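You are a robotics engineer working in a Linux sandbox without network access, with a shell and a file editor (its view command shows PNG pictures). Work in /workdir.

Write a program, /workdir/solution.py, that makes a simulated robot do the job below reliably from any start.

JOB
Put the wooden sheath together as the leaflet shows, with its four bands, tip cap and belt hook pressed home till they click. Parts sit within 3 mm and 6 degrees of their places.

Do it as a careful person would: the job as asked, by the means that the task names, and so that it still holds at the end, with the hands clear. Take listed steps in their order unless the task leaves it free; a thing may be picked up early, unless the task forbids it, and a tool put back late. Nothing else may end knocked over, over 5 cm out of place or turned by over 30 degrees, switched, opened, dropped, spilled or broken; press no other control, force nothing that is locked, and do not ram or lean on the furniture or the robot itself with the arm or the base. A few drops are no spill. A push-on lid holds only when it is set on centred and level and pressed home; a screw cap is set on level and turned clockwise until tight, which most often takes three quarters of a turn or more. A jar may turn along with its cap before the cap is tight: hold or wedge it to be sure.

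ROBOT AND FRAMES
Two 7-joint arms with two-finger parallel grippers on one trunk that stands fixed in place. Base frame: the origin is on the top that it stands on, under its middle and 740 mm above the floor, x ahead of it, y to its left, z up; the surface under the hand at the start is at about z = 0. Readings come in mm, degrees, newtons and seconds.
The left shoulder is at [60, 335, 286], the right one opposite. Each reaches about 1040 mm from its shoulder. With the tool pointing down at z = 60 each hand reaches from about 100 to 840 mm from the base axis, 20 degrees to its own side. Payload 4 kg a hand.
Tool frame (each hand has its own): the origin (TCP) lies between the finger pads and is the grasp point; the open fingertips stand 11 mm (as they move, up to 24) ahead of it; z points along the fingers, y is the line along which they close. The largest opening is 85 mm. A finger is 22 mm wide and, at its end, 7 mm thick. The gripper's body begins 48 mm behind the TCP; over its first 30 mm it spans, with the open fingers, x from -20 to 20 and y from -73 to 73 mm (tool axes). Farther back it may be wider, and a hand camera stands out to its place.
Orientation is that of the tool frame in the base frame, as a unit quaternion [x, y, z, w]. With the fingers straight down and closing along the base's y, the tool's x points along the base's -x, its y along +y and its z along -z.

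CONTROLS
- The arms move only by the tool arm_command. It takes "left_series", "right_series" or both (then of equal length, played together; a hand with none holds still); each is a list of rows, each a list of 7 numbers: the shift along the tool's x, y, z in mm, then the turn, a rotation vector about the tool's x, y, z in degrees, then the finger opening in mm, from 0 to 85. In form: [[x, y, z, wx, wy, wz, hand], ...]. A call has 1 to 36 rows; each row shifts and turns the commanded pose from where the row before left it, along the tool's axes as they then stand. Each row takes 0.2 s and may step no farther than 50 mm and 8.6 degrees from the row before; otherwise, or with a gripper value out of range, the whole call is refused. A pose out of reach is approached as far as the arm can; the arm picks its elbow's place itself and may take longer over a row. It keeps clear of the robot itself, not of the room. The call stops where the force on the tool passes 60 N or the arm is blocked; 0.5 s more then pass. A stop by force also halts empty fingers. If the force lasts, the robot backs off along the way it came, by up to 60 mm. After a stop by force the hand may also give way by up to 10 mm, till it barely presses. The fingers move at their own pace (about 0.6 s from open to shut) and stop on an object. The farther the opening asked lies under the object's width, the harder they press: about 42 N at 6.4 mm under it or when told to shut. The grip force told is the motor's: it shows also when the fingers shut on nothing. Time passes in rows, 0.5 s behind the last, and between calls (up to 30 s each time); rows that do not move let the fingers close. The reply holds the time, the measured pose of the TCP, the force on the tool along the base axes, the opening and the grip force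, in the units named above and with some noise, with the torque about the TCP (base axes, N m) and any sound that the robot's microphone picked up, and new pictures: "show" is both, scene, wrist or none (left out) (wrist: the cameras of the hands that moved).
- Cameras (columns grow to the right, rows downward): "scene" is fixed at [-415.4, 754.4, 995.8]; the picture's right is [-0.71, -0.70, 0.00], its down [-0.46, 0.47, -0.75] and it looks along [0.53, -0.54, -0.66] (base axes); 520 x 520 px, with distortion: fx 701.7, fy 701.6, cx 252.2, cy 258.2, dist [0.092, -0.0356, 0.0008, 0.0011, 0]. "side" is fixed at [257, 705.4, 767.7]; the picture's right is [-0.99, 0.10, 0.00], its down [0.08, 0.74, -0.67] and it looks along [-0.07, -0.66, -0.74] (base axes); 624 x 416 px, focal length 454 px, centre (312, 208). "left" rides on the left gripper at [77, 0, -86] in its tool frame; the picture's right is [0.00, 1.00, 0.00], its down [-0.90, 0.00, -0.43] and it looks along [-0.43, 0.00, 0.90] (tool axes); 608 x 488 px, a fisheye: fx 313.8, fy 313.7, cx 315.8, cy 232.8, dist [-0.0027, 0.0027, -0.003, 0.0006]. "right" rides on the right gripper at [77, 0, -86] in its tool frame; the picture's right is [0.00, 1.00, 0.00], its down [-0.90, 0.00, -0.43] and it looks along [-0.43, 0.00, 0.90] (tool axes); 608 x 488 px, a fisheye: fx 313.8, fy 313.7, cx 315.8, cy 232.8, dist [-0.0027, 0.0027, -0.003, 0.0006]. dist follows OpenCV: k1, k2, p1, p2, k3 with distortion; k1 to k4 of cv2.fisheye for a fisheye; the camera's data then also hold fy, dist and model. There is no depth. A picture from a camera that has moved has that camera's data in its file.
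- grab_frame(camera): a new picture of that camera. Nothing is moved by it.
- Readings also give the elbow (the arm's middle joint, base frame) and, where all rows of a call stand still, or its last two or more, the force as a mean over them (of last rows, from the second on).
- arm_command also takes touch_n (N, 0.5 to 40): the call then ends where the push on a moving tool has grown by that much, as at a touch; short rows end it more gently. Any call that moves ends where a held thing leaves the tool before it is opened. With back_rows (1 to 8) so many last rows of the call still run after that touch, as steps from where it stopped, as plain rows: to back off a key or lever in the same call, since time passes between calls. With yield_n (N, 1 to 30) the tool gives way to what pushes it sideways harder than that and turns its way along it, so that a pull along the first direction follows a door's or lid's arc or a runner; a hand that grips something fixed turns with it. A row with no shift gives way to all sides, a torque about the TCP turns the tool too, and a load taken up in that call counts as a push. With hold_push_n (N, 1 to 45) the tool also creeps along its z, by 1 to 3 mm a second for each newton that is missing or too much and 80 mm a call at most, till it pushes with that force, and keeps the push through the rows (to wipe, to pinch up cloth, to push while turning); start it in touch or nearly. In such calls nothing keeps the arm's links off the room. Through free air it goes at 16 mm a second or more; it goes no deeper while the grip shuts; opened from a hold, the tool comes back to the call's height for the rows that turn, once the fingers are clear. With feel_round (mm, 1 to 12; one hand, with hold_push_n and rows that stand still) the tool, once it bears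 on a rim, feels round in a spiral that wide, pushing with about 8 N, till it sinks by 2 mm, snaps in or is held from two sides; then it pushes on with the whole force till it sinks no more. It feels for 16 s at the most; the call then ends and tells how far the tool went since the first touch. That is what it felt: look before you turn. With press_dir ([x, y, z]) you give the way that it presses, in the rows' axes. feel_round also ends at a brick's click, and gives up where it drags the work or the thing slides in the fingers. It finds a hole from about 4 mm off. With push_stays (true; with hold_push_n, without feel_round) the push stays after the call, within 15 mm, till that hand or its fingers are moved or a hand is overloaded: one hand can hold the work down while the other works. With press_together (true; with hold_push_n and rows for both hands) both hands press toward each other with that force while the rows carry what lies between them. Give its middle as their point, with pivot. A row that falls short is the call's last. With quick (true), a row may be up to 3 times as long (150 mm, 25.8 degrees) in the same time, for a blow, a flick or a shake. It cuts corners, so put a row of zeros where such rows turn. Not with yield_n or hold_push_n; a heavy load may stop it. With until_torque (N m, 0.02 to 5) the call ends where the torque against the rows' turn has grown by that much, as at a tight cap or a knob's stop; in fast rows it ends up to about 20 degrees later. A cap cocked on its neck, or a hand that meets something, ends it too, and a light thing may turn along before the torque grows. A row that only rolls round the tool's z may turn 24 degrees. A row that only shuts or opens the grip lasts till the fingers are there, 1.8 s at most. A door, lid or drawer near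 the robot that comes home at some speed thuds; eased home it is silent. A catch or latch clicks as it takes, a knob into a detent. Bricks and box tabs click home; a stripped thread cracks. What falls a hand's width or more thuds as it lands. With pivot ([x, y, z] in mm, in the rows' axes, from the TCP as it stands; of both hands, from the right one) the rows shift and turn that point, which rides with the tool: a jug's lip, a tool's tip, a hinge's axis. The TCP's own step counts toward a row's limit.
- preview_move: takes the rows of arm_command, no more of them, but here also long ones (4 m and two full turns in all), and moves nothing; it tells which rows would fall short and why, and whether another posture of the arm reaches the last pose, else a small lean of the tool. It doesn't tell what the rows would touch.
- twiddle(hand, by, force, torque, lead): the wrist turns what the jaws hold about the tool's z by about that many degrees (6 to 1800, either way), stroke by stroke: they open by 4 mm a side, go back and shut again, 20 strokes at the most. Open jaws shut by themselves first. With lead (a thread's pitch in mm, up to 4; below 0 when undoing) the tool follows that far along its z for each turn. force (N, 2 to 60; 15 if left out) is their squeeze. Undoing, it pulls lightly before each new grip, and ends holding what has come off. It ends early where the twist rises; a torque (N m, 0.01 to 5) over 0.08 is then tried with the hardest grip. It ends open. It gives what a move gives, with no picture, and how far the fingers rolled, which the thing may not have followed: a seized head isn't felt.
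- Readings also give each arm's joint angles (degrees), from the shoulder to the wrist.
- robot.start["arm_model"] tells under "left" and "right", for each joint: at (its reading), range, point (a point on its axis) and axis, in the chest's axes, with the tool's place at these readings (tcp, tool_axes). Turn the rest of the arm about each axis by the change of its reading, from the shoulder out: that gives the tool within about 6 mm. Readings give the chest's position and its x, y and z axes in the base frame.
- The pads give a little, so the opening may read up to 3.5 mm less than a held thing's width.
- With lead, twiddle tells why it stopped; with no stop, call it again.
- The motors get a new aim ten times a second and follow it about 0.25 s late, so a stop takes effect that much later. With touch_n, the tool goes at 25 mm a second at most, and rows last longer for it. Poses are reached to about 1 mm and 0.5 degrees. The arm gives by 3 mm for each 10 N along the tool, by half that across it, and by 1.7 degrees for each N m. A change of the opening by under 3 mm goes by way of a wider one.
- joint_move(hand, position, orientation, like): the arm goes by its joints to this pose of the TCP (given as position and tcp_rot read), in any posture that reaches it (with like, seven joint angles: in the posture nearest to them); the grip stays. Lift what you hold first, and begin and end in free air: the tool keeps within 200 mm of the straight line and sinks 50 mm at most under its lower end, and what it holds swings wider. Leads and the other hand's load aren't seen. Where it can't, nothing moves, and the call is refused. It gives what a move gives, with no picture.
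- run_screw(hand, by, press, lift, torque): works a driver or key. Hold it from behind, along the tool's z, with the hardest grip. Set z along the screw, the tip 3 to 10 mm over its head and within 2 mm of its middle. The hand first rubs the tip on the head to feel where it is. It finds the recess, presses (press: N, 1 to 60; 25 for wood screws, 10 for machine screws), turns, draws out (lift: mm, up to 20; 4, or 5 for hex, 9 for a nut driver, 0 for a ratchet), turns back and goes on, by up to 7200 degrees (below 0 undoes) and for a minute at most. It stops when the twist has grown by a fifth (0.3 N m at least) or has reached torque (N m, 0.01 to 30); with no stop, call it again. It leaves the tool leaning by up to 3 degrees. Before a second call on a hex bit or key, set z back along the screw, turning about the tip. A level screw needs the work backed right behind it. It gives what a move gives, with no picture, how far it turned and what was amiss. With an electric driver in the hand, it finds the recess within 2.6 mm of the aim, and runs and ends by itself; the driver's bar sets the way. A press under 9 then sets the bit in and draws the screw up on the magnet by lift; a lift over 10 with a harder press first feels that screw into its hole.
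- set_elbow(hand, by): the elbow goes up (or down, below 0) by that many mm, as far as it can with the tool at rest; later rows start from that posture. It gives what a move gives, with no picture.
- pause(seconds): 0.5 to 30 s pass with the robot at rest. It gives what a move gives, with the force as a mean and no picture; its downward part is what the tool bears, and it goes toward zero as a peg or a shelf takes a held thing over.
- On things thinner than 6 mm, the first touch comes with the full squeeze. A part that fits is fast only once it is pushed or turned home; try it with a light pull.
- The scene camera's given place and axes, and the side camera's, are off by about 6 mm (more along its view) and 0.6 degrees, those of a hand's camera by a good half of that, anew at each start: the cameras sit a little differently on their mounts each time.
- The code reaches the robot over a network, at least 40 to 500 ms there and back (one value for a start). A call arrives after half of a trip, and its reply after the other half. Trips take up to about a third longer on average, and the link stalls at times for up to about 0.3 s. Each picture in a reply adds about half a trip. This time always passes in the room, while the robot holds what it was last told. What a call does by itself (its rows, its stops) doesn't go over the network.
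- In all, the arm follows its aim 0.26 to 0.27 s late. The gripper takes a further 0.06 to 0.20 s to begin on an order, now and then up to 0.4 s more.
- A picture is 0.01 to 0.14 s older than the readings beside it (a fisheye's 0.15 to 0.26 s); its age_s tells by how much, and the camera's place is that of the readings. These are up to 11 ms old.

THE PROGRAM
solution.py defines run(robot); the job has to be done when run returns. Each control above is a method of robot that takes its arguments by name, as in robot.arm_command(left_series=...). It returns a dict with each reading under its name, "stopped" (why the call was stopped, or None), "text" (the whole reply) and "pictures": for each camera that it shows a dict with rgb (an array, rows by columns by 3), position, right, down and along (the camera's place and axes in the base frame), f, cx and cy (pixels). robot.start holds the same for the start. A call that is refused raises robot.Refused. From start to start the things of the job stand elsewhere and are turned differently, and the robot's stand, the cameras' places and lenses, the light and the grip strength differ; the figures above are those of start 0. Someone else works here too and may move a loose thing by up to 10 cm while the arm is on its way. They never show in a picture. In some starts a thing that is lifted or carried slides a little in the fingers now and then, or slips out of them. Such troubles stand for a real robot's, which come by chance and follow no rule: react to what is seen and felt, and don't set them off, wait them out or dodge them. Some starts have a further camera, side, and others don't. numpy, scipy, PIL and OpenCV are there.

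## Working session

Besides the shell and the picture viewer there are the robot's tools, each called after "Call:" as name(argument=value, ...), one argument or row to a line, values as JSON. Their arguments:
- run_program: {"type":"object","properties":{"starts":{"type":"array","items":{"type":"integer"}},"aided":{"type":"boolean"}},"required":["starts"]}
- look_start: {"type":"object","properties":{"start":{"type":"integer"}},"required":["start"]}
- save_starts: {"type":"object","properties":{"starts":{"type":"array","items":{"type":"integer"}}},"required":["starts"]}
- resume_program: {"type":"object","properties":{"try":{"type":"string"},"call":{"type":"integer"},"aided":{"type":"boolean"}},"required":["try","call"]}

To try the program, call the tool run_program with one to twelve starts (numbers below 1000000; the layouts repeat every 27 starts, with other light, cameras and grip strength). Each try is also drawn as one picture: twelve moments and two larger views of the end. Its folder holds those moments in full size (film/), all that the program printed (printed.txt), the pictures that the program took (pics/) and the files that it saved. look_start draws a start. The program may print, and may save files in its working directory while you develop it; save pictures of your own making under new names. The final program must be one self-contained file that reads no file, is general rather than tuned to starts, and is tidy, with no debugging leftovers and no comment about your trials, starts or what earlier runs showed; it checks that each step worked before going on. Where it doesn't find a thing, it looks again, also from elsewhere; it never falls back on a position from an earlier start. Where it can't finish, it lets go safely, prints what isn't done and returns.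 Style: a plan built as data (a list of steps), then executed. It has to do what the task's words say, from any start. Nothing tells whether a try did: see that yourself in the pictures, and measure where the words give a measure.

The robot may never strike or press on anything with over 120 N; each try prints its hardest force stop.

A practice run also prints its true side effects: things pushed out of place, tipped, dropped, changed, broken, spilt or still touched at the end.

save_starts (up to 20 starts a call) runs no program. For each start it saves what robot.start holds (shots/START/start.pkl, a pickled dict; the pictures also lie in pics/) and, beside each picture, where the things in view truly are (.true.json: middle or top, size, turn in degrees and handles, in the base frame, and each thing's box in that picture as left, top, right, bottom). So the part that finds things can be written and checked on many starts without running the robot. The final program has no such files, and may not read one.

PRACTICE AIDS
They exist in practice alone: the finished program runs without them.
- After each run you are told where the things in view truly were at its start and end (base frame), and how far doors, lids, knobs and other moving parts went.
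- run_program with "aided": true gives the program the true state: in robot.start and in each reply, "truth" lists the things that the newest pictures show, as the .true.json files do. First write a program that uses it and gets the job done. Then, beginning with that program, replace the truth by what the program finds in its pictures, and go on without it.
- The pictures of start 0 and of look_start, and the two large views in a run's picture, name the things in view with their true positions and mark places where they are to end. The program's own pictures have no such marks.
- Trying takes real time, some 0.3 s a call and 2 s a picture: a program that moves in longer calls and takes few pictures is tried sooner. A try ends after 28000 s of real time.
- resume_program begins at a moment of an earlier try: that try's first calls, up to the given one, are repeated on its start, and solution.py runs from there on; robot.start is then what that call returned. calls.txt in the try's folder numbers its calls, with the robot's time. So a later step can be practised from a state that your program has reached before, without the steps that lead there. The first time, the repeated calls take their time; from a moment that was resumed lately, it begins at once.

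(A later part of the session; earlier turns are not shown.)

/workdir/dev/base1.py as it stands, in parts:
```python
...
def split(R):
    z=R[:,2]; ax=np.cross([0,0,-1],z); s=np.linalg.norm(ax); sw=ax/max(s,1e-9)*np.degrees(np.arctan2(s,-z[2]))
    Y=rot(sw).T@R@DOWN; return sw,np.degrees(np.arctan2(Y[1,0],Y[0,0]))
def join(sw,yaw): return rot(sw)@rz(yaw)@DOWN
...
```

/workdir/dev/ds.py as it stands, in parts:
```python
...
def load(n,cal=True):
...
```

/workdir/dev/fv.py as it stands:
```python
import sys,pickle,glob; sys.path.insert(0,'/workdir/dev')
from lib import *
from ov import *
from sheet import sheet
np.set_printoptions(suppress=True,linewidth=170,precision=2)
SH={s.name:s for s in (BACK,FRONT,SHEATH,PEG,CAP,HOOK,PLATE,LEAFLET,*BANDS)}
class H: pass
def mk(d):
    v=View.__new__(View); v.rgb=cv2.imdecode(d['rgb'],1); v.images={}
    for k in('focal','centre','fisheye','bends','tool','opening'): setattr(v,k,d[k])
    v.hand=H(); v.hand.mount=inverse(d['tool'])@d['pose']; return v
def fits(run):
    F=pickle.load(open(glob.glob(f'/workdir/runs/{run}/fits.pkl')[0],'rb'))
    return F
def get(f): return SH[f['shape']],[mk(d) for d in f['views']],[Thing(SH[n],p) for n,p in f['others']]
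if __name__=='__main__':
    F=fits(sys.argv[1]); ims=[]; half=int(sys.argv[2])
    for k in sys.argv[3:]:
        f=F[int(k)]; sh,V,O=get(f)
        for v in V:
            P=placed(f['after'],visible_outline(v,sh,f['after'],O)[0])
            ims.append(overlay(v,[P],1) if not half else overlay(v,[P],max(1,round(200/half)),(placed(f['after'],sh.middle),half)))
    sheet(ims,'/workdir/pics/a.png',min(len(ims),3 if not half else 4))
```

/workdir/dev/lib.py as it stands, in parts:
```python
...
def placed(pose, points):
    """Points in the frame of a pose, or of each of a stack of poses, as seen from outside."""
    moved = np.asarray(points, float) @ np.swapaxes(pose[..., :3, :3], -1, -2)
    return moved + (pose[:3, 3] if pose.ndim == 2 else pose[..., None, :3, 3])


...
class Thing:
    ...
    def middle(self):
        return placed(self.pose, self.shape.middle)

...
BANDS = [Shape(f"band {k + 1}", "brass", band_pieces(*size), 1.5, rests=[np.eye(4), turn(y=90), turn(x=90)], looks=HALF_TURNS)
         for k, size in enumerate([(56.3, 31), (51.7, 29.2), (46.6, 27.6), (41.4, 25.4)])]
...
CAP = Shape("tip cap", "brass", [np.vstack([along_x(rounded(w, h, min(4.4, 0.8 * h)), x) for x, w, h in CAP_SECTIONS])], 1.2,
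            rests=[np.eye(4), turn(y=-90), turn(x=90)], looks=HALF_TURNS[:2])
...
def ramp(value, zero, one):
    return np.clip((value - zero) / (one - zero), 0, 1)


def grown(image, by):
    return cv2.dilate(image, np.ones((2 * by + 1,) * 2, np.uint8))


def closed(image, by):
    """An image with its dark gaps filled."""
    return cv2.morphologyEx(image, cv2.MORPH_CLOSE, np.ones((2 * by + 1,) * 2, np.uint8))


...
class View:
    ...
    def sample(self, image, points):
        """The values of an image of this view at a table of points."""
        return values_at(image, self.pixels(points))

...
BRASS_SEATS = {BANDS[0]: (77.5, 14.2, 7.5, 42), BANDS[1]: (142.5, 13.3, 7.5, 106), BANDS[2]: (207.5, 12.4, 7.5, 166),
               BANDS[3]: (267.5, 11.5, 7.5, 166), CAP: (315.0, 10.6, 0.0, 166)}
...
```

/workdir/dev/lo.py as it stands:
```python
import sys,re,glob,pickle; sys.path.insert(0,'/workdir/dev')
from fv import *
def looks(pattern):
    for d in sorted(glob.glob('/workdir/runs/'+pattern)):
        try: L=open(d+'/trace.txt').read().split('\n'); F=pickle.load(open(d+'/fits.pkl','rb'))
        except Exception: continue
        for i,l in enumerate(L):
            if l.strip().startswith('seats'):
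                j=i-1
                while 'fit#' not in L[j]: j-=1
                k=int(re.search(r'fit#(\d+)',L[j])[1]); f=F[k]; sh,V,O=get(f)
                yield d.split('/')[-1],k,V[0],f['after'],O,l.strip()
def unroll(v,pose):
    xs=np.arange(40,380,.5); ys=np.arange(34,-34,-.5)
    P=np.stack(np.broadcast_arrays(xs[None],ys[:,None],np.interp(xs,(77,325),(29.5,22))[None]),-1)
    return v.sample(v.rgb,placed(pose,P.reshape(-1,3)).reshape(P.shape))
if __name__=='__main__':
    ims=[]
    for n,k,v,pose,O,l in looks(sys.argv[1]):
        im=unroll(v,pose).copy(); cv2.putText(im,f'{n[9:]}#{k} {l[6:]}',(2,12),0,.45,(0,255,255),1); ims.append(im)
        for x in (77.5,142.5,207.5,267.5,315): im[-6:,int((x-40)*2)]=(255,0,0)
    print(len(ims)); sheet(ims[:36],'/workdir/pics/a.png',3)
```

View /workdir/pics/a.png

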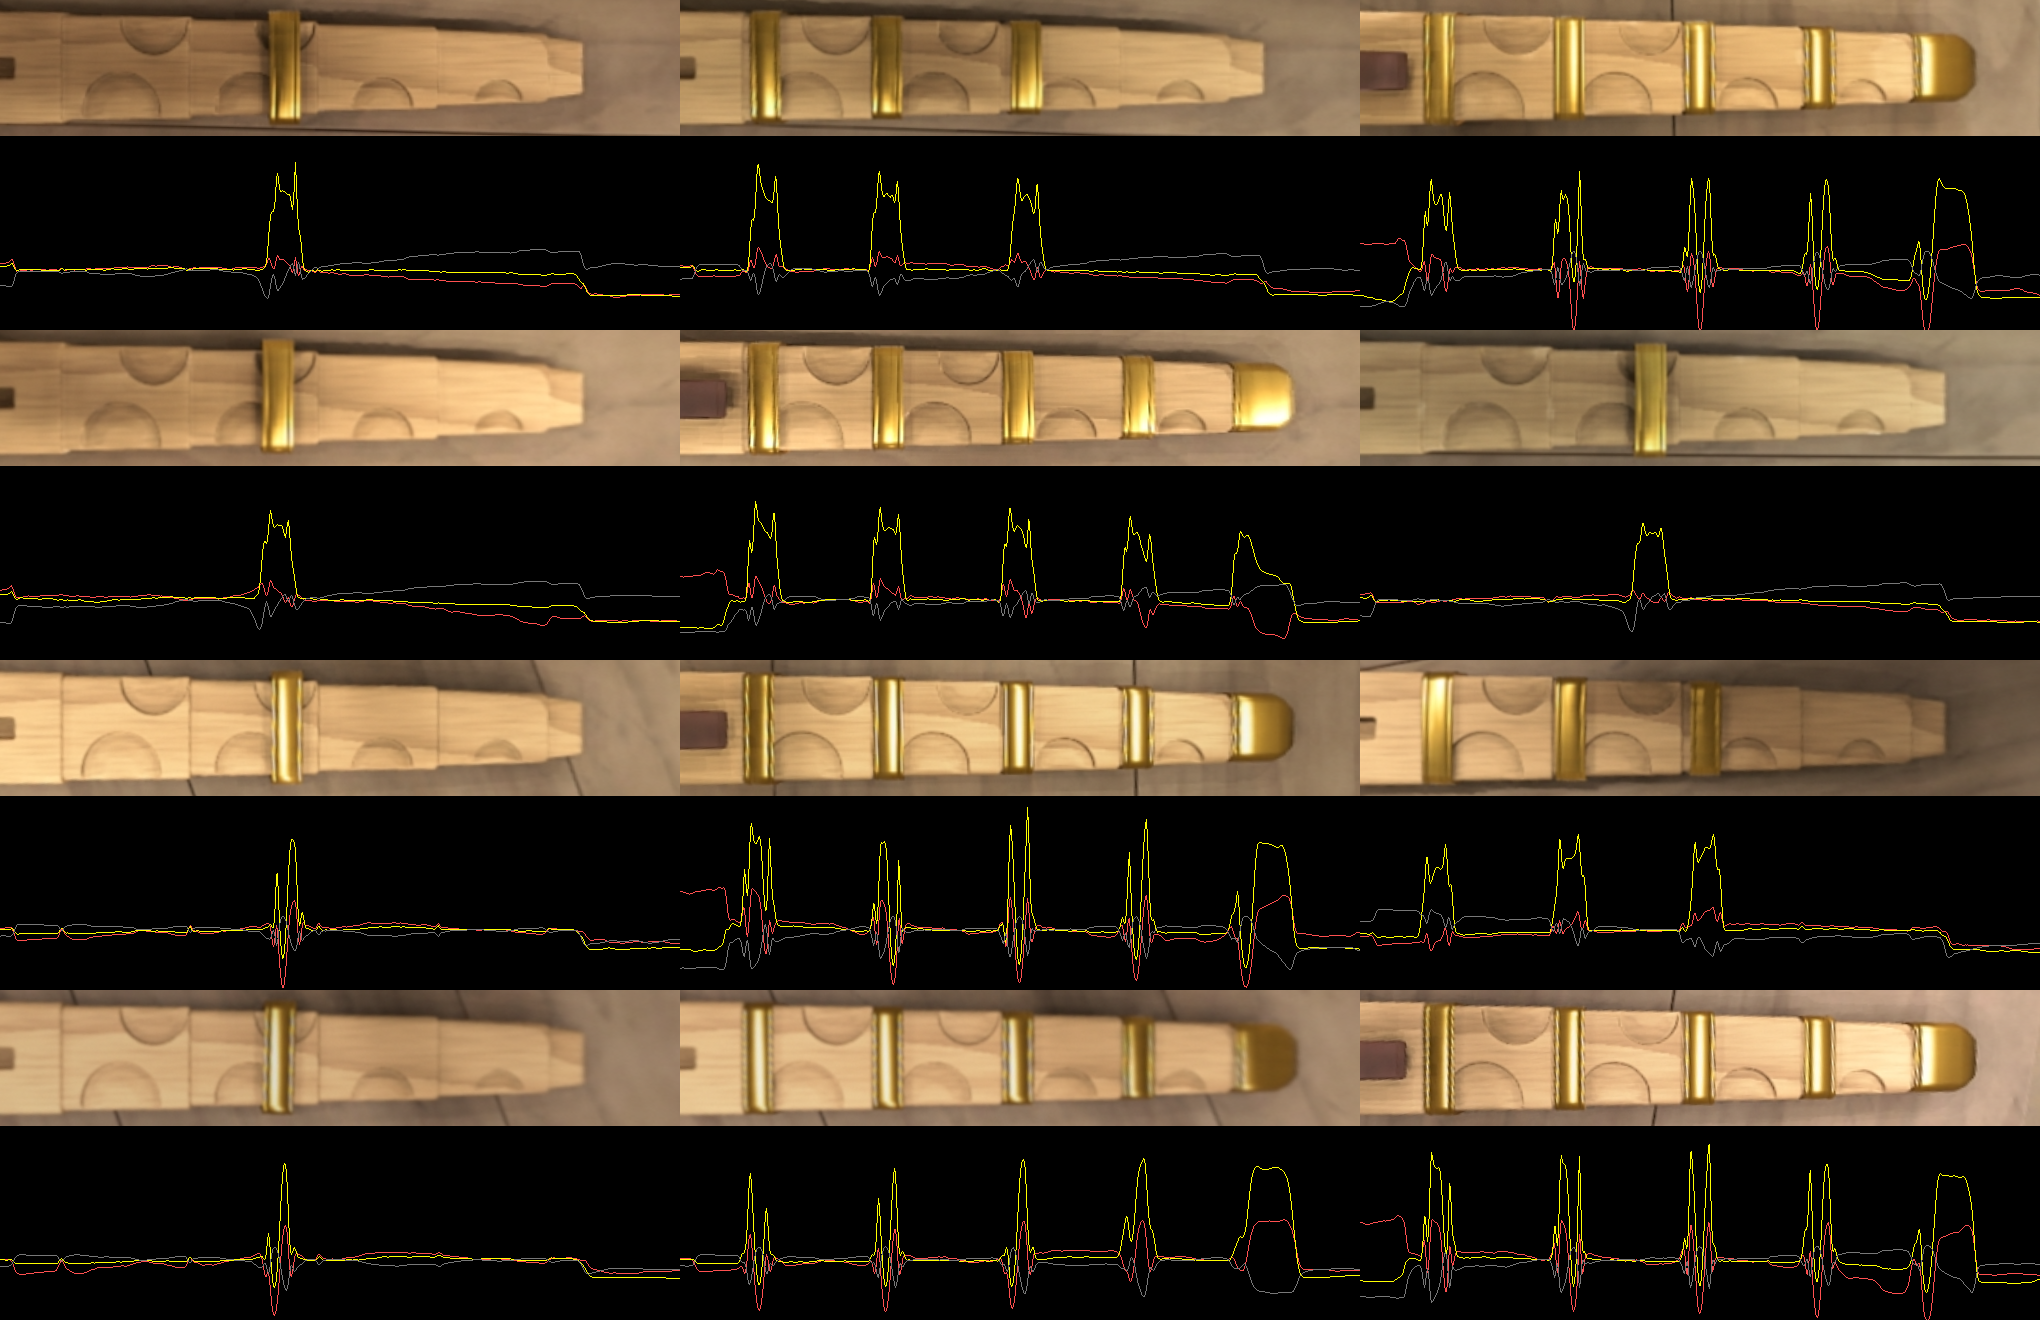

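```bash
cd /workdir && cat > dev/lo3.py <<'E'
from lo import *
xs=np.arange(50,400,.5)
def brass_along(view,pose,xs):
    heights = np.interp(xs, (77, 325), (29.5, 22))
    strip = placed(pose, [np.c_[xs, np.full(len(xs), y), heights] for y in range(-10, 11, 2)])
    red, yellow, light = (tone - np.median(tone[:, :500]) for tone in (view.sample(np.ascontiguousarray(t), strip) for t in view.tones))
    brass = np.maximum(ramp(yellow, 0.04, 0.16), ramp(red, -0.04, -0.1) * ramp(light, 0, 0.1) * grown(ramp(yellow, .1, .2), 12))
    return closed(brass.astype(np.float32), 3).mean(0)
ims=[]
for n,k,v,pose,O,l in looks('03[0-3]_*'):
    brass=brass_along(v,pose,xs); b0=brass.copy()
    cnt=len(l[7:-1].split()); out=[]
    for shape in (*BANDS,CAP)[:cnt][::-1]:
        (x,z,lead,_),half=BRASS_SEATS[shape],round(np.ptp(shape.points[:,0]))
        match = np.convolve(brass, np.r_[np.full(6, -1 / 12), np.full(2 * half + 1, 0.5 / half), np.full(6, -1 / 12)], "same")
        places=xs-shape.middle[0]; best=np.where((places>x-4)&(places-lead<335),match,0).argmax(); brass[max(best-half,0):]=0
        out.insert(0,(round(places[best]-x,1),round(match[best],2)))
    print(n,k,l[6:],' '.join(f'{a}({b:.2f})' for a,b in out))
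E
cd dev && python lo3.py
```

```text
030_start1 65 [103.8] 49.5(0.35)
030_start1 80 [ 1.0  3.9 -1.2] 47.5(0.63) 14.5(0.33) 0.5(0.46)
030_start1 85 [ 2.7  3.0 -0.7] 47.0(0.67) 7.0(0.06) -3.0(0.02)
030_start1 90 [ 0.4 -0.1 -1.5] 48.5(0.75) 9.0(0.06) -1.0(0.02)
030_start1 95 [ 0.5  3.9 -1.3] 48.5(0.66) 13.0(0.11) -1.0(0.01)
030_start1 100 [ 0.4  0.4 -1.4] 48.5(0.76) 9.0(0.05) -1.0(0.02)
030_start1 105 [ 1.0  0.8 -0.7] 48.5(0.76) 8.0(0.04) -2.0(0.02)
030_start1 110 [ 1.3  2.5 -1.5] 48.0(0.66) 12.5(0.11) -1.0(0.01)
030_start1 118 [ 0.9  4.3 -0.8] 49.0(0.66) 12.5(0.08) -1.0(0.01)
030_start1 123 [ 0.4  3.8 -1.5] 48.5(0.60) 13.5(0.09) 1.0(0.01)
030_start1 131 [ 0.2 -0.1 -1.3] 49.0(0.67) 14.0(0.05) 1.5(0.02)
030_start1 136 [ 0.2 -0.4 -1.7] 48.0(0.75) 9.0(0.04) -0.5(0.02)
030_start1 141 [ 0.8  0.7 -0.7] 48.5(0.74) 9.0(0.05) 0.0(0.02)
030_start1 149 [1.8 2.7 1.2] 50.0(0.67) 12.5(0.06) -1.0(0.02)
030_start1 154 [ 1.5  5.1 -1.3] 48.0(0.75) 12.5(0.05) -0.5(0.02)
030_start1 159 [ 0.3  3.6 -1.0] 48.5(0.74) 9.0(0.05) 0.0(0.02)
030_start1 167 [ 0.4 -0.2 -0.8] 49.0(0.76) 9.5(0.07) 1.0(0.01)
030_start1 172 [ 0.8  0.7 -0.9] 48.5(0.72) 8.0(0.06) -1.0(0.01)
031_start10 33 [96.5] 104.0(0.58)
031_start15 36 [98.0] 103.0(0.56)
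031_start3 38 [101.0] 101.5(0.62)
031_start3 41 [95.0] 101.5(0.63)
031_start3 44 [94.5] 101.5(0.63)
031_start3 49 [94.0] 101.5(0.61)
031_start3 52 [94.5] 101.5(0.63)
031_start4 32 [97.5] 103.5(0.67)
031_start4 47 [ 0.0  0.0 -1.0 -1.0] 1.5(0.82) 1.0(0.88) 1.0(0.86) 1.0(0.79)
031_start4 50 [-0.5  1.0  4.0 10.0] 0.5(0.93) 0.5(0.88) 3.5(0.80) 9.0(0.74)
031_start4 53 [-0.5  2.0  8.5 19.0] 0.5(0.90) 1.0(0.83) 8.0(0.80) 17.5(0.75)
031_start4 55 [ 0.0  2.5  0.0 17.5] 1.0(0.90) 1.5(0.86) 0.5(0.88) 18.0(0.81)
031_start4 65 [13.0  4.5 -0.5  3.0 -1.1] 13.5(0.94) 3.5(0.88) 1.0(0.82) 1.5(0.76) -3.1(0.86)
031_start4 66 [12.5  4.5 -1.0 -1.0 -1.1] 13.5(0.91) 3.5(0.88) 1.0(0.79) 1.5(0.75) -2.6(0.88)
031_start4 69 [ 2.0  3.0  1.5 -0.5 -1.1] 1.0(0.91) 2.0(0.86) 0.5(0.83) 2.0(0.79) -3.1(0.86)
031_start5 32 [95.0] 101.5(0.64)
031_start5 47 [-0.5  0.0  3.5 -1.0] 2.5(0.83) 0.5(0.88) 2.5(0.74) 1.0(0.75)
031_start5 49 [-0.5  1.5  3.5  7.5] 0.5(0.85) 0.5(0.82) 2.0(0.80) 5.5(0.76)
031_start5 52 [-0.5  2.0  4.0 10.0] 0.5(0.88) 0.5(0.81) 2.5(0.77) 8.5(0.76)
031_start5 54 [-0.5  2.5 -1.5 10.5] 0.5(0.88) 1.5(0.84) 1.5(0.78) 9.0(0.73)
031_start5 57 [-0.5  0.0  5.0 23.5] 0.0(0.87) 0.5(0.86) 5.0(0.82) 22.0(0.72)
031_start5 60 [ 0.0 -1.0  5.0 32.0] 1.0(0.83) 1.0(0.84) 4.0(0.77) 30.5(0.63)
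031_start5 62 [ 0.0  1.0  0.0 31.0] 0.5(0.88) 0.5(0.85) -0.5(0.83) 29.5(0.69)
031_start8 32 [106.5] 106.0(0.89)
033_start0 31 [99.0] 105.5(0.60)
033_start0 60 [ 2.0  1.5 -0.5] 1.5(0.88) 0.5(0.88) 0.5(0.83)
033_start0 62 [4.5 1.5 6.5] 5.0(0.87) 0.5(0.87) 5.5(0.85)
033_start11 29 [105.5] 105.0(0.64)
033_start11 48 [ 0.0  0.0 -0.5 -0.5 -0.6] 1.0(0.80) 1.0(0.85) 1.0(0.83) 1.0(0.78) -2.1(0.86)
033_start11 50 [53.0 51.5 46.5 35.0 -3.6] 53.5(0.85) 53.0(0.83) 48.0(0.85) 36.0(0.55) -3.6(0.17)
033_start11 59 [ 2.5  1.5  0.5  0.5 -0.1] 1.5(0.83) 1.5(0.92) 2.0(0.82) 2.5(0.80) -2.6(0.84)
033_start15 32 [95.0] 102.0(0.59)
033_start15 62 [ 3.5  2.0  0.0  2.0 -1.1] 3.5(0.89) 1.0(0.89) 1.5(0.83) 2.0(0.78) -2.6(0.89)
033_start15 63 [ 3.0  1.5  0.0 -0.5 -1.1] 3.5(0.89) 0.5(0.88) 1.0(0.81) 1.0(0.78) -3.1(0.89)
033_start2 28 [101.5] 108.5(0.57)
033_start20 37 [106.0] 106.0(0.84)
033_start20 39 [0.0] 1.0(0.90)
033_start20 43 [2.5] 1.5(0.86)
033_start26 28 [104.0] 101.5(0.96)
033_start26 30 [1.0] 2.0(0.78)
033_start26 54 [ 2.0  0.5  0.0 -1.0 -1.1] 1.5(0.76) 1.0(0.90) 2.5(0.82) 1.0(0.78) -0.6(0.91)
033_start3 28 [104.0] 104.5(0.61)
033_start7 35 [101.0] 105.0(0.63)
033_start7 46 [-1.0  4.5] 1.0(0.71) 3.5(0.75)
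033_start7 48 [-0.5  6.0] 0.5(0.86) 5.5(0.89)
033_start7 62 [0.0 0.0 0.5] 1.0(0.82) 4.0(0.78) 2.0(0.82)
033_start7 64 [0.0 3.5 6.0] 1.0(0.84) 2.5(0.81) 5.5(0.85)
033_start8 29 [103.0] 102.0(0.86)
033_start8 33 [2.5] 1.0(0.85)
033_start8 56 [-0.5  2.0  2.5 -1.0  0.4] 1.0(0.84) 1.0(0.91) 1.0(0.90) 0.5(0.78) -1.6(0.92)
033_start8 59 [-0.5  2.0  2.5 -1.0  0.4] 1.0(0.84) 1.0(0.91) 1.0(0.89) 1.0(0.77) 0.4(0.92)
033_start8 62 [-0.5  2.0  3.0 -0.5  0.4] 1.0(0.82) 1.5(0.90) 1.5(0.91) 1.0(0.76) -1.1(0.83)
033_start8 67 [-0.5 -0.5  2.0 -1.5 -0.6] 1.0(0.86) 0.5(0.89) 1.0(0.82) 0.5(0.80) -0.6(0.87)
033_start8 72 [ 1.5  1.5  2.0 -1.5 -1.1] 1.0(0.78) 0.5(0.91) 1.0(0.76) 0.5(0.81) -1.1(0.86)
033_start9 29 [103.5] 103.5(0.75)
033_start9 51 [ 2.0  0.5  0.0  0.0 -0.1] 1.5(0.86) 1.5(0.92) 2.0(0.89) 1.0(0.76) -3.6(0.61)
```

```bash
cd /workdir && for n in 7 8 20 26 11 3 9 15; do tail -1 runs/033_start$n/printed.txt; done; f() { sed "s/\['head pan[^]]*\]'\]//; s/, 'head pan[^]]*\]'//" runs/033_start$1/trace.txt | awk -v a=$2 -v b=$3 '{ if (match($0,/@[0-9]+/)) n=substr($0,RSTART+1,RLENGTH-1)+0; else if ($1 ~ /^[0-9]+$/) n=$1+0 } n>=a && n<=b' | cut -c1-165; }; declare -f f > dev/f.sh
```

```text
cpu 106 heard FAKE-band 1 snap@630 pop@631 snap@667 pop@668 snap@704 thud@732
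cpu 100 heard snap@429 pop@436 snap@482 snap@556 snap@648 snap@718 snap@998 snap@1075
cpu 117 heard snap@474 pop@476 snap@539 pop@543 snap@585 snap@675 snap@748 snap@816
cpu 65 heard snap@396 pop@397 snap@437 snap@508 snap@591 snap@648 snap@705 snap@758
cpu 66 heard snap@388 snap@436 snap@484 snap@536 snap@670 snap@736
cpu 115 heard snap@340 snap@441 snap@507 snap@553
cpu 61 heard snap@453 snap@506 snap@562 snap@620 snap@695 snap@731
cpu 74 heard FAKE-band 1 snap@553 snap@640 snap@708 snap@754 snap@783
```

```bash
cd /workdir && . dev/f.sh; echo "### 7"; f 7 624 637;  f 7 662 672; echo "### 8"; f 8 424 438; echo "### 20"; f 20 470 480; f 20 535 547; echo "### 26"; f 26 392 401
```

```text
### 7
      624 l [362.2 230.7  64.3] F [ 0.5  0.4 -0.5] T [-1  0 -3] w 53.2 touch 
  slide_along @624 [335.4   0.3  10.2] -> 326.5 13.600000000000001
      625 l [361.5 222.8  67.9] F [ 0.8  0.4 -0.1] T [1 1 0] w 53.2 touch 
  push_home @625 
  slide_along @625 [326.9  -1.4  11.8] -> 146.5 13.3
      626 l [329.2  52.6  69.8] F [ 0.1  1.0 -2.8] T [ 6 -3 -5] w 53.2 touch 
      627 l [328.2  47.2  69.0] F [-0.6  0.4 -1.6] T [ 0 -4 -1] w 53.2 touch 
  shove @627 6 from [148.6  -0.5  12.7]
      628 l [328.4  47.4  69.0] F [-0.8  0.2 -1.8] T [ 0 -4 -3] w 53.2  
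      629 l [328.3  47.4  68.7] F [-0.7  0.0 -1.1] T [ 3 -6 -2] w 53.2  
      630 l [326.2  38.1  68.8] F [-0.5  1.4 -1.0] T [-2 -2 -4] w 53.2 touch ['head pan, tilt: [-11.4, 65.6]', 'heard: snap', 'row 17 (left hand): force']
      631 l [326.2  38.0  68.8] F [ 0.2  0.2 -0.5] T [ 3  3 -2] w 65.1  ['head pan, tilt: [-11.4, 65.6]', 'heard: pop']
  lay_down @631 
      632 r [318.8  -3.4  29.2] F [-0.4 -0.1 -2.6] T [-7 -3 -2] w 53.3 touch 
      633 r [318.9  -4.1  26.5] F [-0.7  0.1 -1.8] T [-8  3  0] w 53.3 touch ['head pan, tilt: [-11.4, 65.6]', 'row 7 (right hand): force']
      634 r [319.1  -3.7  26.3] F [ 0.2  0.1 -0.4] T [ 1 -3 -2] w 65.5  
      635 l [326.7  38.3 113.8] F [-0.2 -0.3  0.5] T [-1  0  1] w 65.1  
      635 r [318.4  -4.1  71.6] F [-0.1  0.6 -0.3] T [ 2 -2 -1] w 65.5  
== press band 1 home @635 t=1039 cpu=72
      637 l [468.6 401.6 329.7] F [ 0.5 -0.3  0.2] T [ 0 -1  0] w 64.7  
      662 l [316.2 -21.6  24.2] F [-0.1 -0.8  0.6] T [ 0  0 -1] w 66.4  
      settle x2 [ 0.2 -0.2  0.0] [ 0.2  0.1 -0.3]
      663 l [315.9 -21.5  24.3] F [-0.2  0.1  0.1] T [-4 -7  0] w 57.3  
      664 l [316.3 -21.7  25.2] F [-0.3  0.4 -1.2] T [-1 -1 -2] w 57.3  
      664 r [307.6 -65.1  26.1] F [ 0.9 -0.8 -1.9] T [-19   4   0] w 57.2  
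  push_home @664 
  shove @664 6 from [77.4 -0.4 14.3]
      665 l [316.3 -21.7  25.2] F [-1.4  0.5 -1.1] T [-2  4 -3] w 57.3  
      666 l [315.8 -21.3  24.8] F [ 0.1 -0.0  0.0] T [ 2  0 -2] w 57.3  
      667 l [315.0 -25.5  24.3] F [0.5 1.1 0.0] T [-16  -2   1] w 57.3 touch ['head pan, tilt: [-11.4, 65.6]', 'heard: snap', 'row 11 (left hand): force']
      668 l [315.0 -25.7  23.1] F [ 0.0  0.2 -0.2] T [ 0 -1 -2] w 69.5  ['head pan, tilt: [-11.4, 65.6]', 'heard: pop']
  lay_down @668 
      669 r [307.3 -66.3  25.6] F [ 1.1 -1.0 -0.6] T [-6  2 -1] w 57.2 touch 
      670 r [307.4 -65.9  25.2] F [-1.3  0.0  2.4] T [20  1  4] w 57.2 touch 
      671 r [307.5 -65.6  24.1] F [-0.2 -0.2  0.2] T [-3  5  1] w 70.1  
      672 l [314.2 -24.3  69.2] F [ 0.2 -0.1 -0.6] T [-2  0  1] w 69.5  
      672 r [307.0 -66.4  68.3] F [ 0.6  0.3 -0.7] T [ 0 -4 -2] w 70.1  
== press band 1 home @672 t=1099 cpu=73
### 8
      424 l [ 468.2 -161.1   25.0] F [ 0.1 -0.1  0.1] T [ 1 13  0] w 58.1  
      425 l [ 468.2 -161.3   25.0] F [0.6 1.3 0.2] T [  0 -16   3] w 58.1  
      426 l [ 468.1 -161.6   25.0] F [ 0.7  1.9 -0.3] T [  2 -18   7] w 58.1  
      427 l [ 467.9 -161.6   25.0] F [0.3 0.6 0.1] T [ 4 12  2] w 58.1  
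  shove @427 9 from [94.5  0.4 13.4]
      428 l [ 467.9 -161.6   25.0] F [ 0.4 -0.0  0.3] T [ 2 10  1] w 58.1  
      429 l [ 462.2 -178.0   25.1] F [ 3.2  4.5 -0.1] T [-3  9  7] w 58.1 touch ['heard: snap']
  DIAG [79.0  0.3 13.3 -0.1 -0.6  1.1] holder T [-5.0  3.0 -8.0] F [-1.8 -3.3  0.5]
  lay_down @435 
      436 r [ 447.8 -216.1   26.4] F [-0.1  0.2 -1.0] T [-1  0  5] w 57.2 touch ['heard: pop']
      437 r [ 447.9 -216.2   26.2] F [-1.1 -1.3  4.6] T [-1  2  2] w 57.2 touch 
### 20
      470 l [ 461.7 -214.1   24.7] F [0.5 0.9 2.7] T [-7  0  1] w 57.6 touch ['row 14 (left hand): force']
  shove @470 9 from [78.1 -0.2 13.8]
      471 l [ 461.7 -214.1   24.7] F [-0.1  0.5  2.6] T [-5  3  0] w 57.6  
      472 l [ 461.3 -213.7   24.8] F [ 2.4 -1.0  0.5] T [-3  0  4] w 57.6  
      473 l [ 462.2 -214.3   24.7] F [-1.0  0.6 -0.1] T [ 3 -5  0] w 57.6  
      474 l [ 461.7 -219.9   24.6] F [ 0.4  0.1 -1.6] T [-7  2  0] w 57.6 touch ['heard: snap', 'row 19 (left hand): force']
      475 l [ 460.8 -219.8   25.5] F [-0.0  0.0 -0.4] T [ 1 -1 -2] w 70.4  
  lay_down @475 
      476 r [ 446.5 -255.8   26.8] F [ 0.6 -0.5 -0.1] T [-3  6 -3] w 57.3 touch ['heard: pop']
      477 r [ 446.6 -255.9   26.6] F [-0.8 -1.0  5.1] T [2 5 0] w 57.3 touch 
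== press band 1 home @479 t=653 cpu=56
    fit#39 confirm sheath support 0.93 d [-0.3  0.3 -0.0] [ 0.0 -0.0  0.1] at [ 480.9 -141.2   16.5] 69.82 T [ 481 -141   21] 70 0
    seats [0.0]
      535 l [ 464.5 -208.6   24.5] F [ 0.3  0.0 -0.2] T [ 7 -2  3] w 57.6  
      536 l [ 464.4 -208.7   24.5] F [ 0.3  0.1 -0.1] T [ 3  2 -2] w 57.6  
      537 l [ 464.4 -208.7   24.6] F [ 0.3 -0.1 -0.2] T [ 3  0 -2] w 57.6  
  shove @537 9 from [90.3 -0.0 14.2]
      538 l [ 464.4 -208.7   24.6] F [-0.1 -0.1 -0.4] T [2 4 1] w 57.6  
      539 l [ 459.9 -224.8   24.4] F [1.3 6.2 0.5] T [-16   7 -22] w 57.6 touch ['heard: snap']
  DIAG [77.1 -0.2 14.0  0.0 -0.6 -0.1] holder T [ 9.0 -2.0 21.0] F [-0.9 -7.1  0.1]
      543 l [ 459.7 -221.1   24.7] F [0.6 0.4 0.1] T [0 1 3] w 57.6  ['heard: pop']
  lay_down @544 
      545 r [ 445.9 -256.4   25.3] F [ 0.5 -1.0  0.1] T [-13  10  -4] w 57.4 touch 
      546 r [ 445.8 -256.4   25.1] F [-0.3 -0.5  2.8] T [-1  3 -2] w 57.4 touch 
### 26
      392 l [588.8   5.0  29.8] F [-0.9  1.3 -7.7] T [19  2 -2] w 57.7 touch 
  shove @392 6 from [89.3  0.0 14.5]
      393 l [588.4   4.0  30.2] F [-0.6  2.2 -7.8] T [17 -3 -1] w 57.7  
      394 l [587.8   3.3  27.0] F [-1.6  2.2 -3.8] T [13  3 -4] w 57.7  
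      395 l [586.5   5.9  25.5] F [-0.5  0.0 -0.6] T [2 1 0] w 57.7  
      396 l [588.0  -7.7  25.0] F [ 0.0  1.0 -2.8] T [-8  2  4] w 57.7 touch ['heard: snap', 'row 23 (left hand): force']
      397 l [588.1  -8.0  22.9] F [-0.1 -0.1 -0.1] T [ 0  0 -3] w 69.6  ['heard: pop']
  lay_down @397 
      398 r [586.1 -43.3  27.4] F [-0.4  0.1 -1.2] T [-9  3 -2] w 57.2 touch 
      399 r [585.8 -43.8  26.2] F [ 0.1 -1.0  3.7] T [9 6 2] w 57.2 touch 
== press band 1 home @401 t=561 cpu=45
    fit#30 confirm sheath support 0.95 d [-1.3  0.2 -0.0] [0.0 0.0 0.0] at [579.1  75.1  16.5] 89.69 T [579  76  21] 90 0
    seats [1.0]
```

```bash
cd /workdir && . dev/f.sh; for n in 0 2 3 7; do echo "### $n"; grep -E "^==|TROUBLE" runs/033_start$n/trace.txt | awk '/band 2 on/{p=1} p' | cut -c1-100; done; f 0 479 545 | grep -v settle
```

```text
### 0
== slide band 2 on @479 t=768 cpu=73
  TROUBLE the right hand found no free way @501
== slide band 2 on @512 t=813 cpu=77
  TROUBLE the right hand found no free way @529
== slide band 2 on @540 t=846 cpu=80
== slide band 3 on @605 t=947 cpu=85
  TROUBLE the band 3 is not where it was @614
== slide band 3 on @618 t=971 cpu=89
  TROUBLE the right hand was stopped @682
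== slide band 3 on @698 t=1087 cpu=96
  TROUBLE the right hand found no free way @732
== look the table over @743 t=1142 cpu=101
== slide band 3 on @920 t=1304 cpu=124
== press band 3 home @1019 t=1458 cpu=135
== slide band 3 on @1107 t=1608 cpu=137
  TROUBLE the band 3 is not where it was @1110
### 2
== slide band 2 on @430 t=696 cpu=49
  TROUBLE the left arm was stopped on its way @447
== slide band 2 on @452 t=733 cpu=54
  TROUBLE the band 2 is nowhere to be seen @546
== slide band 2 on @550 t=875 cpu=61
  TROUBLE the right arm was stopped on its way @659
== look the table over @664 t=1067 cpu=79
== slide band 2 on @863 t=1284 cpu=111
  TROUBLE the left hand found no free way @884
== slide band 2 on @895 t=1332 cpu=112
  TROUBLE the left hand found no free way @915
== slide band 2 on @926 t=1372 cpu=114
  TROUBLE the left hand found no free way @947
== look the table over @959 t=1415 cpu=115
== slide band 2 on @1148 t=1634 cpu=145
  TROUBLE the sheath met something on its way down @1164
### 3
== slide band 2 on @345 t=524 cpu=46
  TROUBLE the band 2 met something on its way down @363
== slide band 2 on @372 t=570 cpu=50
== slide band 3 on @446 t=687 cpu=55
== slide band 4 on @512 t=797 cpu=60
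== slide tip cap on @558 t=864 cpu=62
  TROUBLE the tip cap did not come up @593
== slide tip cap on @598 t=930 cpu=67
  TROUBLE the tip cap is not where it was @609
== slide tip cap on @613 t=953 cpu=71
  TROUBLE the tip cap is not where it was @629
== look the table over @633 t=987 cpu=76
== slide tip cap on @730 t=1143 cpu=94
  TROUBLE the tip cap is not where it was @733
== slide tip cap on @737 t=1156 cpu=98
  TROUBLE the tip cap is not where it was @751
== slide tip cap on @755 t=1187 cpu=105
  TROUBLE the tip cap is not where it was @770
### 7
== slide band 2 on @568 t=921 cpu=68
== press band 1 home @635 t=1039 cpu=72
== press band 1 home @672 t=1099 cpu=73
== slide band 3 on @715 t=1166 cpu=74
  TROUBLE the right arm was stopped on its way @732
== slide band 3 on @737 t=1206 cpu=78
  TROUBLE the fingers hold 43 mm of the band 3, not 48 @759
== slide band 3 on @763 t=1247 cpu=79
  TROUBLE the band 3 is not where it was @767
== look the table over @771 t=1263 cpu=82
== slide band 3 on @866 t=1416 cpu=96
== press band 3 home @955 t=1568 cpu=101
  TROUBLE the band 3 met something on its way down @1033
== slide band 3 on @1043 t=1720 cpu=103
  TROUBLE no place was found where both hands can work on the sheath @1052
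== slide band 3 on @1056 t=1735 cpu=104
  TROUBLE no place was found where both hands can work on the sheath @1056
== slide band 2 on @479 t=768 cpu=73
  take @479 band 2 right lean 25 w53 open 69 cost 0.0 at [231.2 -70.7  24.7] yaw -102
    fit#37 confirm band 2 support 0.57 d [ 0.1 -0.2  0.0] [ 0.0  0.0 -0.1] at [228.6 -82.0  14.6] -101.87 T [229 -82  15] -101 90
      489 r [231.0 -71.0  40.2] F [ 0.3  0.0 -0.2] T [-1  1 -3] w 69.8 touch 
      491 r [231.5 -71.2  26.2] F [-0.4 -0.4  0.9] T [ 2  0 -1] w 69.8 touch 
  put_down @495 right lean 25 w53 open 69 cost 0.1 at [ 384.2 -170.0   24.7] yaw -60
      preview right hand would fall short: row 5, 6 (row 5: joint 6, 7 at its end (1 is at the shoulder); short by 10.0 mm and 2.0 degrees; another posture of the a
      preview right hand would fall short: row 6, 7, 8 (row 6: joint 6, 7 at its end (1 is at the shoulder); short by 23.0 mm and 5.0 degrees; another posture of th
      preview right hand would fall short: row 7, 8, 9, 10, 11, 12, 13, 14, 15, 16 (row 7: joint 6, 7 at its end (1 is at the shoulder); short by 9.0 mm and 2.0 deg
      preview right hand would fall short: row 7, 8, 9 (row 7: joint 6, 7 at its end (1 is at the shoulder); short by 19.0 mm and 6.0 degrees; another posture of th
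      preview right hand would fall short: row 9, 10, 11, 12, 13, 14, 15, 16, 17 (row 9: joint 6, 7 at its end (1 is at the shoulder); short by 22.0 mm and 5.0 degr
      preview right hand would fall short: row 7, 8, 9, 10, 11 (row 7: joint 6, 7 at its end (1 is at the shoulder); short by 36.0 mm and 5.0 degrees; another postu
  TROUBLE the right hand found no free way @501
  free_hands @501 
  put_down @504 right lean 25 w53 open 69 cost 0.0 at [231.2 -70.7  24.7] yaw -102
      508 r [231.1 -71.1  28.0] F [ 0.4 -0.6 -0.3] T [-2 -1 -1] w 53.1 touch 
      510 r [231.2 -70.3  25.0] F [ 0.3  0.2 -1.0] T [ 0 -1 -2] w 53.1 touch 
== slide band 2 on @512 t=813 cpu=77
  take @512 band 2 right lean 25 w53 open 69 cost 0.0 at [231.2 -70.7  24.7] yaw -102
    fit#38 confirm band 2 support 0.61 d [-0.5 -0.2  0.0] [0.0 0.0 1.0] at [228.7 -81.4  14.6] -100.79 T [229 -82  15] 143 90
      517 r [231.3 -70.5  40.2] F [-0.7 -0.1 -0.6] T [-3 -1 -1] w 68.9 touch 
      519 r [230.7 -69.6  26.2] F [-0.4  0.4 -0.4] T [-2  1  0] w 68.9 touch 
  put_down @523 right lean 25 w53 open 69 cost 0.1 at [230.0   5.8  24.7] yaw -30
      preview right hand would fall short: row 5, 6 (row 5: joint 6, 7 at its end (1 is at the shoulder); short by 6.0 mm and 3.0 degrees; another posture of the ar
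      preview right hand would fall short: row 6, 7, 8 (row 6: joint 6, 7 at its end (1 is at the shoulder); short by 18.0 mm and 9.0 degrees; another posture of th
      preview right hand would fall short: row 7, 8, 9, 10, 11, 12, 13, 14, 15, 16 (row 7: joint 6, 7 at its end (1 is at the shoulder); short by 2.0 mm and 5.0 deg
      preview right hand would fall short: row 6, 7, 8, 9, 10, 11 (row 6: joint 6, 7 at its end (1 is at the shoulder); short by 21.0 mm and 8.0 degrees; another po
      preview right hand would fall short: row 8, 9, 10, 11, 12, 13, 14, 15, 16, 17, 18, 19 (row 8: joint 6, 7 at its end (1 is at the shoulder); short by 6.0 mm an
      preview right hand would fall short: row 6, 7, 8, 9, 10, 14, 15 (row 6: joint 6, 7 at its end (1 is at the shoulder); short by 30.0 mm and 6.0 degrees; anothe
  TROUBLE the right hand found no free way @529
  free_hands @529 
  put_down @532 right lean 25 w53 open 69 cost 0.0 at [231.2 -70.7  24.7] yaw -102
      536 r [231.6 -70.5  27.9] F [ 0.5 -0.2 -0.2] T [-1  3  0] w 53.3 touch 
      538 r [230.3 -71.0  24.8] F [ 0.2 -0.1  0.5] T [ 0 -1 -1] w 53.3 touch ['row 5 (right hand): force']
== slide band 2 on @540 t=846 cpu=80
  take @540 band 2 right lean 25 w53 open 69 cost 0.0 at [231.2 -70.7  24.7] yaw -102
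    fit#39 confirm band 2 support 0.55 d [ 1.0 -1.0  0.0] [ 0.0  0.0 -1.4] at [227.6 -82.7  14.6] -103.21 T [228 -83  15] -60 90
      545 r [230.4 -71.7  40.8] F [0.0 0.3 0.4] T [-1 -1  1] w 68.6 touch 
```

```bash
cd /workdir && . dev/f.sh; f 0 545 745 | grep -v "settle\|preview" | grep -vE "^ +[0-9]+ [lr] .*touch $" | cut -c1-150; cat runs/033_start0/calls.txt | sed -n 494,497p | cut -c1-300; python - <<'E'
import pickle
s=pickle.load(open('/workdir/shots/0/start.pkl','rb'))
for j in s['arm_model']['right']['joints'] if 'joints' in s['arm_model']['right'] else []: print(j)
print({k:v for k,v in s['arm_model']['right'].items() if k!='joints'})
E
```

```text
  put_down @552 right lean 25 w53 open 69 cost 0.0 at [ 390.0 -168.5   24.7] yaw -90
      558 r [ 390.9 -168.2   24.3] F [-0.2 -0.5  0.1] T [0 4 2] w 53.2 touch ['row 5 (right hand): force']
  take @560 band 2 right lean 25 w53 open 69 cost 0.2 at [ 390.0 -191.5   24.7] yaw 90
    fit#40 confirm band 2 support 0.64 d [0.0 0.6 0.0] [ 0.0 -0.0  0.1] at [ 390.6 -180.0   14.6] -89.86 T [ 391 -180   15] -84 90
  take @577 sheath left lean 25 w53 open 69 cost 0.6 at [355.5 126.1  26.1] yaw -88
    fit#41 confirm sheath support 0.74 d [-0.1 -0.1  0.0] [-0.0  0.0 -0.0] at [364.1  69.9  16.5] -88.50 T [364  70  21] -88 0
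    fit#42 look_in_hand sheath support 0.70 d [ 0.5  0.0 -0.0] [0.0 0.3 0.1] at [364.6  69.7  61.0] -88.65 T [365  69  66] -89 1
    fit#43 look_in_hand band 2 support 0.61 d [-0.7 -0.0 -0.1] [ 0.0  0.3 -0.0] at [ 362.0 -120.1   57.2] -88.64 T [ 362 -121   58] -20 90
  slide_along @594 [346.8   0.2  10.1] -> 336.5 9.9
  slide_along @595 [336.0  -0.7   9.6] -> 326.5 13.600000000000001
  push_home @596 
  slide_along @596 [326.6   0.4  12.4] -> 146.5 13.3
  shove @598 6 from [145.6   0.2  12.2]
      599 r [357.3  75.4  68.3] F [-0.1 -0.3 -0.1] T [-2 -1  0] w 53.2  
      600 r [357.8  80.9  68.3] F [ 0.1 -0.8  0.8] T [ 5 -1  0] w 53.2 touch ['heard: snap', 'row 13 (right hand): force']
      601 r [357.8  80.9  68.3] F [-0.2  0.1 -0.1] T [-1  0  0] w 66.0  
  lay_down @601 
== slide band 3 on @605 t=947 cpu=85
  take @605 band 3 left lean -0 w48 open 64 cost 0.0 at [ 100.2 -129.6   23.8] yaw 75
    fit#44 confirm band 3 support 0.01 d [ 2.2 -5.5 -0.0] [ 0.0 -0.0 -0.3] at [  94.4 -130.3   13.8] -105.54 T [  16 -112   14] -170 90
  TROUBLE the band 3 is not where it was @614
  free_hands @614 
== slide band 3 on @618 t=971 cpu=89
  take_stock @624 ['band 3']
  take @628 band 3 left lean 0 w48 open 64 cost 0.0 at [  16.2 -111.5   23.8] yaw 76
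    fit#45 confirm band 3 support 0.90 d [ 0.2 -0.1  0.0] [-0.0 -0.0 -0.6] at [  16.1 -111.7   13.8] -104.72 T [  16 -112   14] -170 90
  put_down @640 left lean -0 w48 open 64 cost 0.0 at [ 390.0 -180.0   23.8] yaw 150
  take @648 band 3 right lean 25 w48 open 64 cost 0.3 at [ 400.3 -185.9   25.7] yaw 150
    fit#46 confirm band 3 support 0.62 d [-0.9 -0.5  0.0] [0.0 0.0 0.1] at [ 389.0 -180.0   13.8] -29.85 T [ 390 -180   14] -52 90
  take @666 sheath left lean 25 w49 open 65 cost 0.7 at [357.3  66.7  26.9] yaw -88
    fit#47 confirm sheath support 0.82 d [ 3.2 -0.9  0.0] [-0.0  0.0 -0.1] at [363.6  66.8  16.5] -88.58 T [364  70  22] -88 0
    fit#48 look_in_hand sheath support 0.66 d [-1.0  0.0 -0.1] [ 0.0 -0.1 -0.0] at [363.2  65.5  61.5] -88.55 T [364  70  67] -88 0
    fit#49 look_in_hand band 3 support 0.57 d [ 0.0 -0.0 -0.0] [-0.0 -0.6  0.0] at [ 360.5 -124.2   57.6] -88.59 T [ 361 -125   58] -31 90
      682 r [ 361.2 -129.1   69.5] F [-0.7 -0.7 -0.1] T [-1  3  2] w 0.0  ['row 3 (right hand): the held thing left the tool']
  TROUBLE the right hand was stopped @682
  free_hands @682 
  put_down @686 left lean 25 w49 open 65 cost 0.7 at [357.3  66.7  26.9] yaw -88
== slide band 3 on @698 t=1087 cpu=96
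  take_stock @705 ['band 3']
  take @708 band 3 right lean 32 w48 open 56 cost 3.6 at [ 370.1 -126.2   25.0] yaw -105
    fit#50 confirm band 3 support 0.58 d [-0.0  0.3  1.0] [-1.7 -0.0 -0.0] at [ 368.5 -133.0    7.3] 105.76 T [ 368 -134    8] 74 180
  put_down @726 right lean -58 w48 open 64 cost 1.3 at [ 540.0 -227.6   21.8] yaw -90
  TROUBLE the right hand found no free way @732
  free_hands @732 
  put_down @735 right lean 32 w48 open 56 cost 3.6 at [ 370.1 -126.2   25.0] yaw -105
  start_afresh @743 
== look the table over @743 t=1142 cpu=101
    calibrate left 6 176 [-0.2  0.5 -0.1] [0.3 0.8 0.9]
    calibrate right 5 132 [-0.6  0.2  0.2] [0.3 1.5 1.3]
    fit#51 survey leaflet support 0.72 d [-0.2  0.1  0.0] [-0.0  0.0 -0.1] at [539.2  89.7 132.5] -80.80 T [564  93 133] -81 0
494 795.4 s arm_command
495 797.0 s arm_command
496 797.1 s preview_move
497 797.3 s preview_move
{'at': [-29.79, 22.2, -71.4, 88.95, 21.11, 84.02, 137.5], 'range': [[-175.0, 175.0], [-126.0, 126.0], [-175.0, 175.0], [2.0, 145.0], [-175.0, 175.0], [-117.0, 117.0], [-175.0, 175.0]], 'point': [[60.0, -330.0, -128.3], [57.3, -334.7, 0.0], [123.1, -379.7, 194.8], [188.3, -414.6, 391.9], [337.2, -270.0, 372.6], [414.8, -198.6, 361.6], [414.7, -198.4, 194.2]], 'axis': [[0.0, 0.0, 1.0], [0.4968, 0.8679, 0.0], [-0.3279, 0.1877, -0.9259], [-0.6031, 0.7128, 0.358], [-0.7331, -0.6722, 0.1036], [-0.6759, 0.737, -0.0002], [-0.0006, -0.0003, 1.0]], 'slides': [False, False, False, False, False, False, False], 'tcp': [414.8, -198.4, 52.1], 'tool_axes': [[-1.0, -0.0004, -0.0006], [-0.0004, 1.0, 0.0003], [0.0006, 0.0003, -1.0]]}
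```

```bash
cd /workdir && . dev/f.sh; grep -l "stopped on its way" runs/03[0-3]_*/trace.txt; echo "### 2"; f 2 430 460 | grep -v "settle" | cut -c1-190;  f 2 640 662 | grep -v "settle" | cut -c1-190; echo "### 7"; f 7 715 734 | grep -v settle | grep -vE "^ +[0-9]+ [lr] .*w [0-9.]+ (touch)? *$"; echo "### 20"; grep -B14 "stopped on its way" runs/033_start20/trace.txt | grep -v settle | cut -c1-190
```

```text
runs/031_start8/trace.txt
runs/033_start2/trace.txt
runs/033_start20/trace.txt
runs/033_start7/trace.txt
### 2
== slide band 2 on @430 t=696 cpu=49
  take @430 band 2 left lean 0 w53 open 69 cost 0.3 at [  81.9 -100.4   22.7] yaw 112
    fit#34 confirm band 2 support 0.66 d [-0.8  0.2  0.0] [-0.0 -0.0 -2.3] at [ 81.7 -99.6  14.6] -70.77 T [ 82 -99  15] -71 90
      438 l [ 81.0 -99.0  38.8] F [-1.0 -0.7  0.1] T [ 1 -1 -2] w 69.9 touch 
      440 l [  82.1 -100.1   24.4] F [ 0.4 -0.1 -0.2] T [ 3  3 -2] w 69.9 touch 
  put_down @445 left lean -0 w53 open 69 cost 0.3 at [ 330.0 -210.0   22.7] yaw 120
      447 l [ 240.3 -168.5   66.5] F [ 1.0  0.5 -0.5] T [ 0 10  1] w 0.1  ['row 9 (left hand): the held thing left the tool']
  TROUBLE the left arm was stopped on its way @447
  free_hands @447 
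== slide band 2 on @452 t=733 cpu=54
  take_stock @458 ['band 2']
  take @640 band 2 right lean 25 w53 open 69 cost 0.3 at [240.0  11.5  24.7] yaw -90
    fit#37 confirm band 2 support 0.74 d [-0.6  0.6  0.0] [ 0.0  0.0 -0.7] at [239.4  -0.6  14.6] 89.33 T [239   0  15] 110 90
      649 r [239.4   9.9  40.7] F [0.0 0.2 0.0] T [-4  5 -1] w 69.6 touch 
      651 r [239.5  11.2  25.7] F [ 0.0  0.0 -0.6] T [ 2 -3 -3] w 69.6 touch 
      659 r [171.6 -49.0  82.0] F [ 0.5 -0.2  0.2] T [ 1  3 -2] w 0.0  ['row 10 (right hand): the held thing left the tool']
  TROUBLE the right arm was stopped on its way @659
  free_hands @659 
### 7
== slide band 3 on @715 t=1166 cpu=74
  take @715 band 3 right lean 25 w48 open 64 cost 0.6 at [ 129.9 -469.3   25.7] yaw 118
    fit#50 confirm band 3 support 0.68 d [1.3 1.4 0.0] [ 0.0  0.0 -2.7] at [ 126.2 -459.3   13.8] -64.72 T [ 126 -459   14] -60 90
  put_down @729 right lean 25 w48 open 64 cost 0.3 at [221.9  -0.0  25.7] yaw 180
      732 r [ 287.4 -140.9  159.9] F [-0.2  1.3 -0.1] T [1 4 3] w 0.0  ['head pan, tilt: [-11.4, 65.6]', 'heard: thud', 'row 14 (right hand): the held thing left the
  TROUBLE the right arm was stopped on its way @732
  free_hands @732 
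### 20
      816 l [529.4 -44.4  71.3] F [-0.4  0.2  1.5] T [ 2 -2  1] w 42.8 touch ['heard: snap', 'row 23 (left hand): force']
      817 l [529.2 -44.4  72.4] F [-0.0  0.2  0.1] T [-2 -3 -2] w 54.1  
  lay_down @817 
      818 r [ 491.0 -145.1   30.2] F [ 0.9  1.0 -3.0] T [ 5 -2  3] w 48.5 touch 
      819 r [ 491.1 -145.1   26.8] F [1.4 1.6 2.0] T [-27   4  -3] w 48.5 touch 
== slide tip cap on @821 t=1177 cpu=79
  take @821 tip cap right lean -15 w36 open 52 cost 0.3 at [762.9 -84.9  27.1] yaw 175
    fit#61 confirm tip cap support 0.90 d [-0.1 -0.1 -0.0] [-0.0  0.0 -0.9] at [767.2 -85.4  11.9] -6.05 T [768 -86  12] 162 90
      831 r [762.7 -84.2  42.8] F [-0.6 -0.7 -0.1] T [0 0 0] w 52.5 touch 
      833 r [763.3 -84.7  28.5] F [ 0.6 -1.2 -0.5] T [-3  1  2] w 52.5 touch 
  put_down @837 right lean -15 w36 open 52 cost 0.3 at [385.6   0.0  27.1] yaw 180
      839 r [503.3 -24.2  70.3] F [-1.6  1.5 -1.3] T [-18 -15  -8] w 0.2  ['row 12 (right hand): the held thing left the tool']
  TROUBLE the right arm was stopped on its way @839
```

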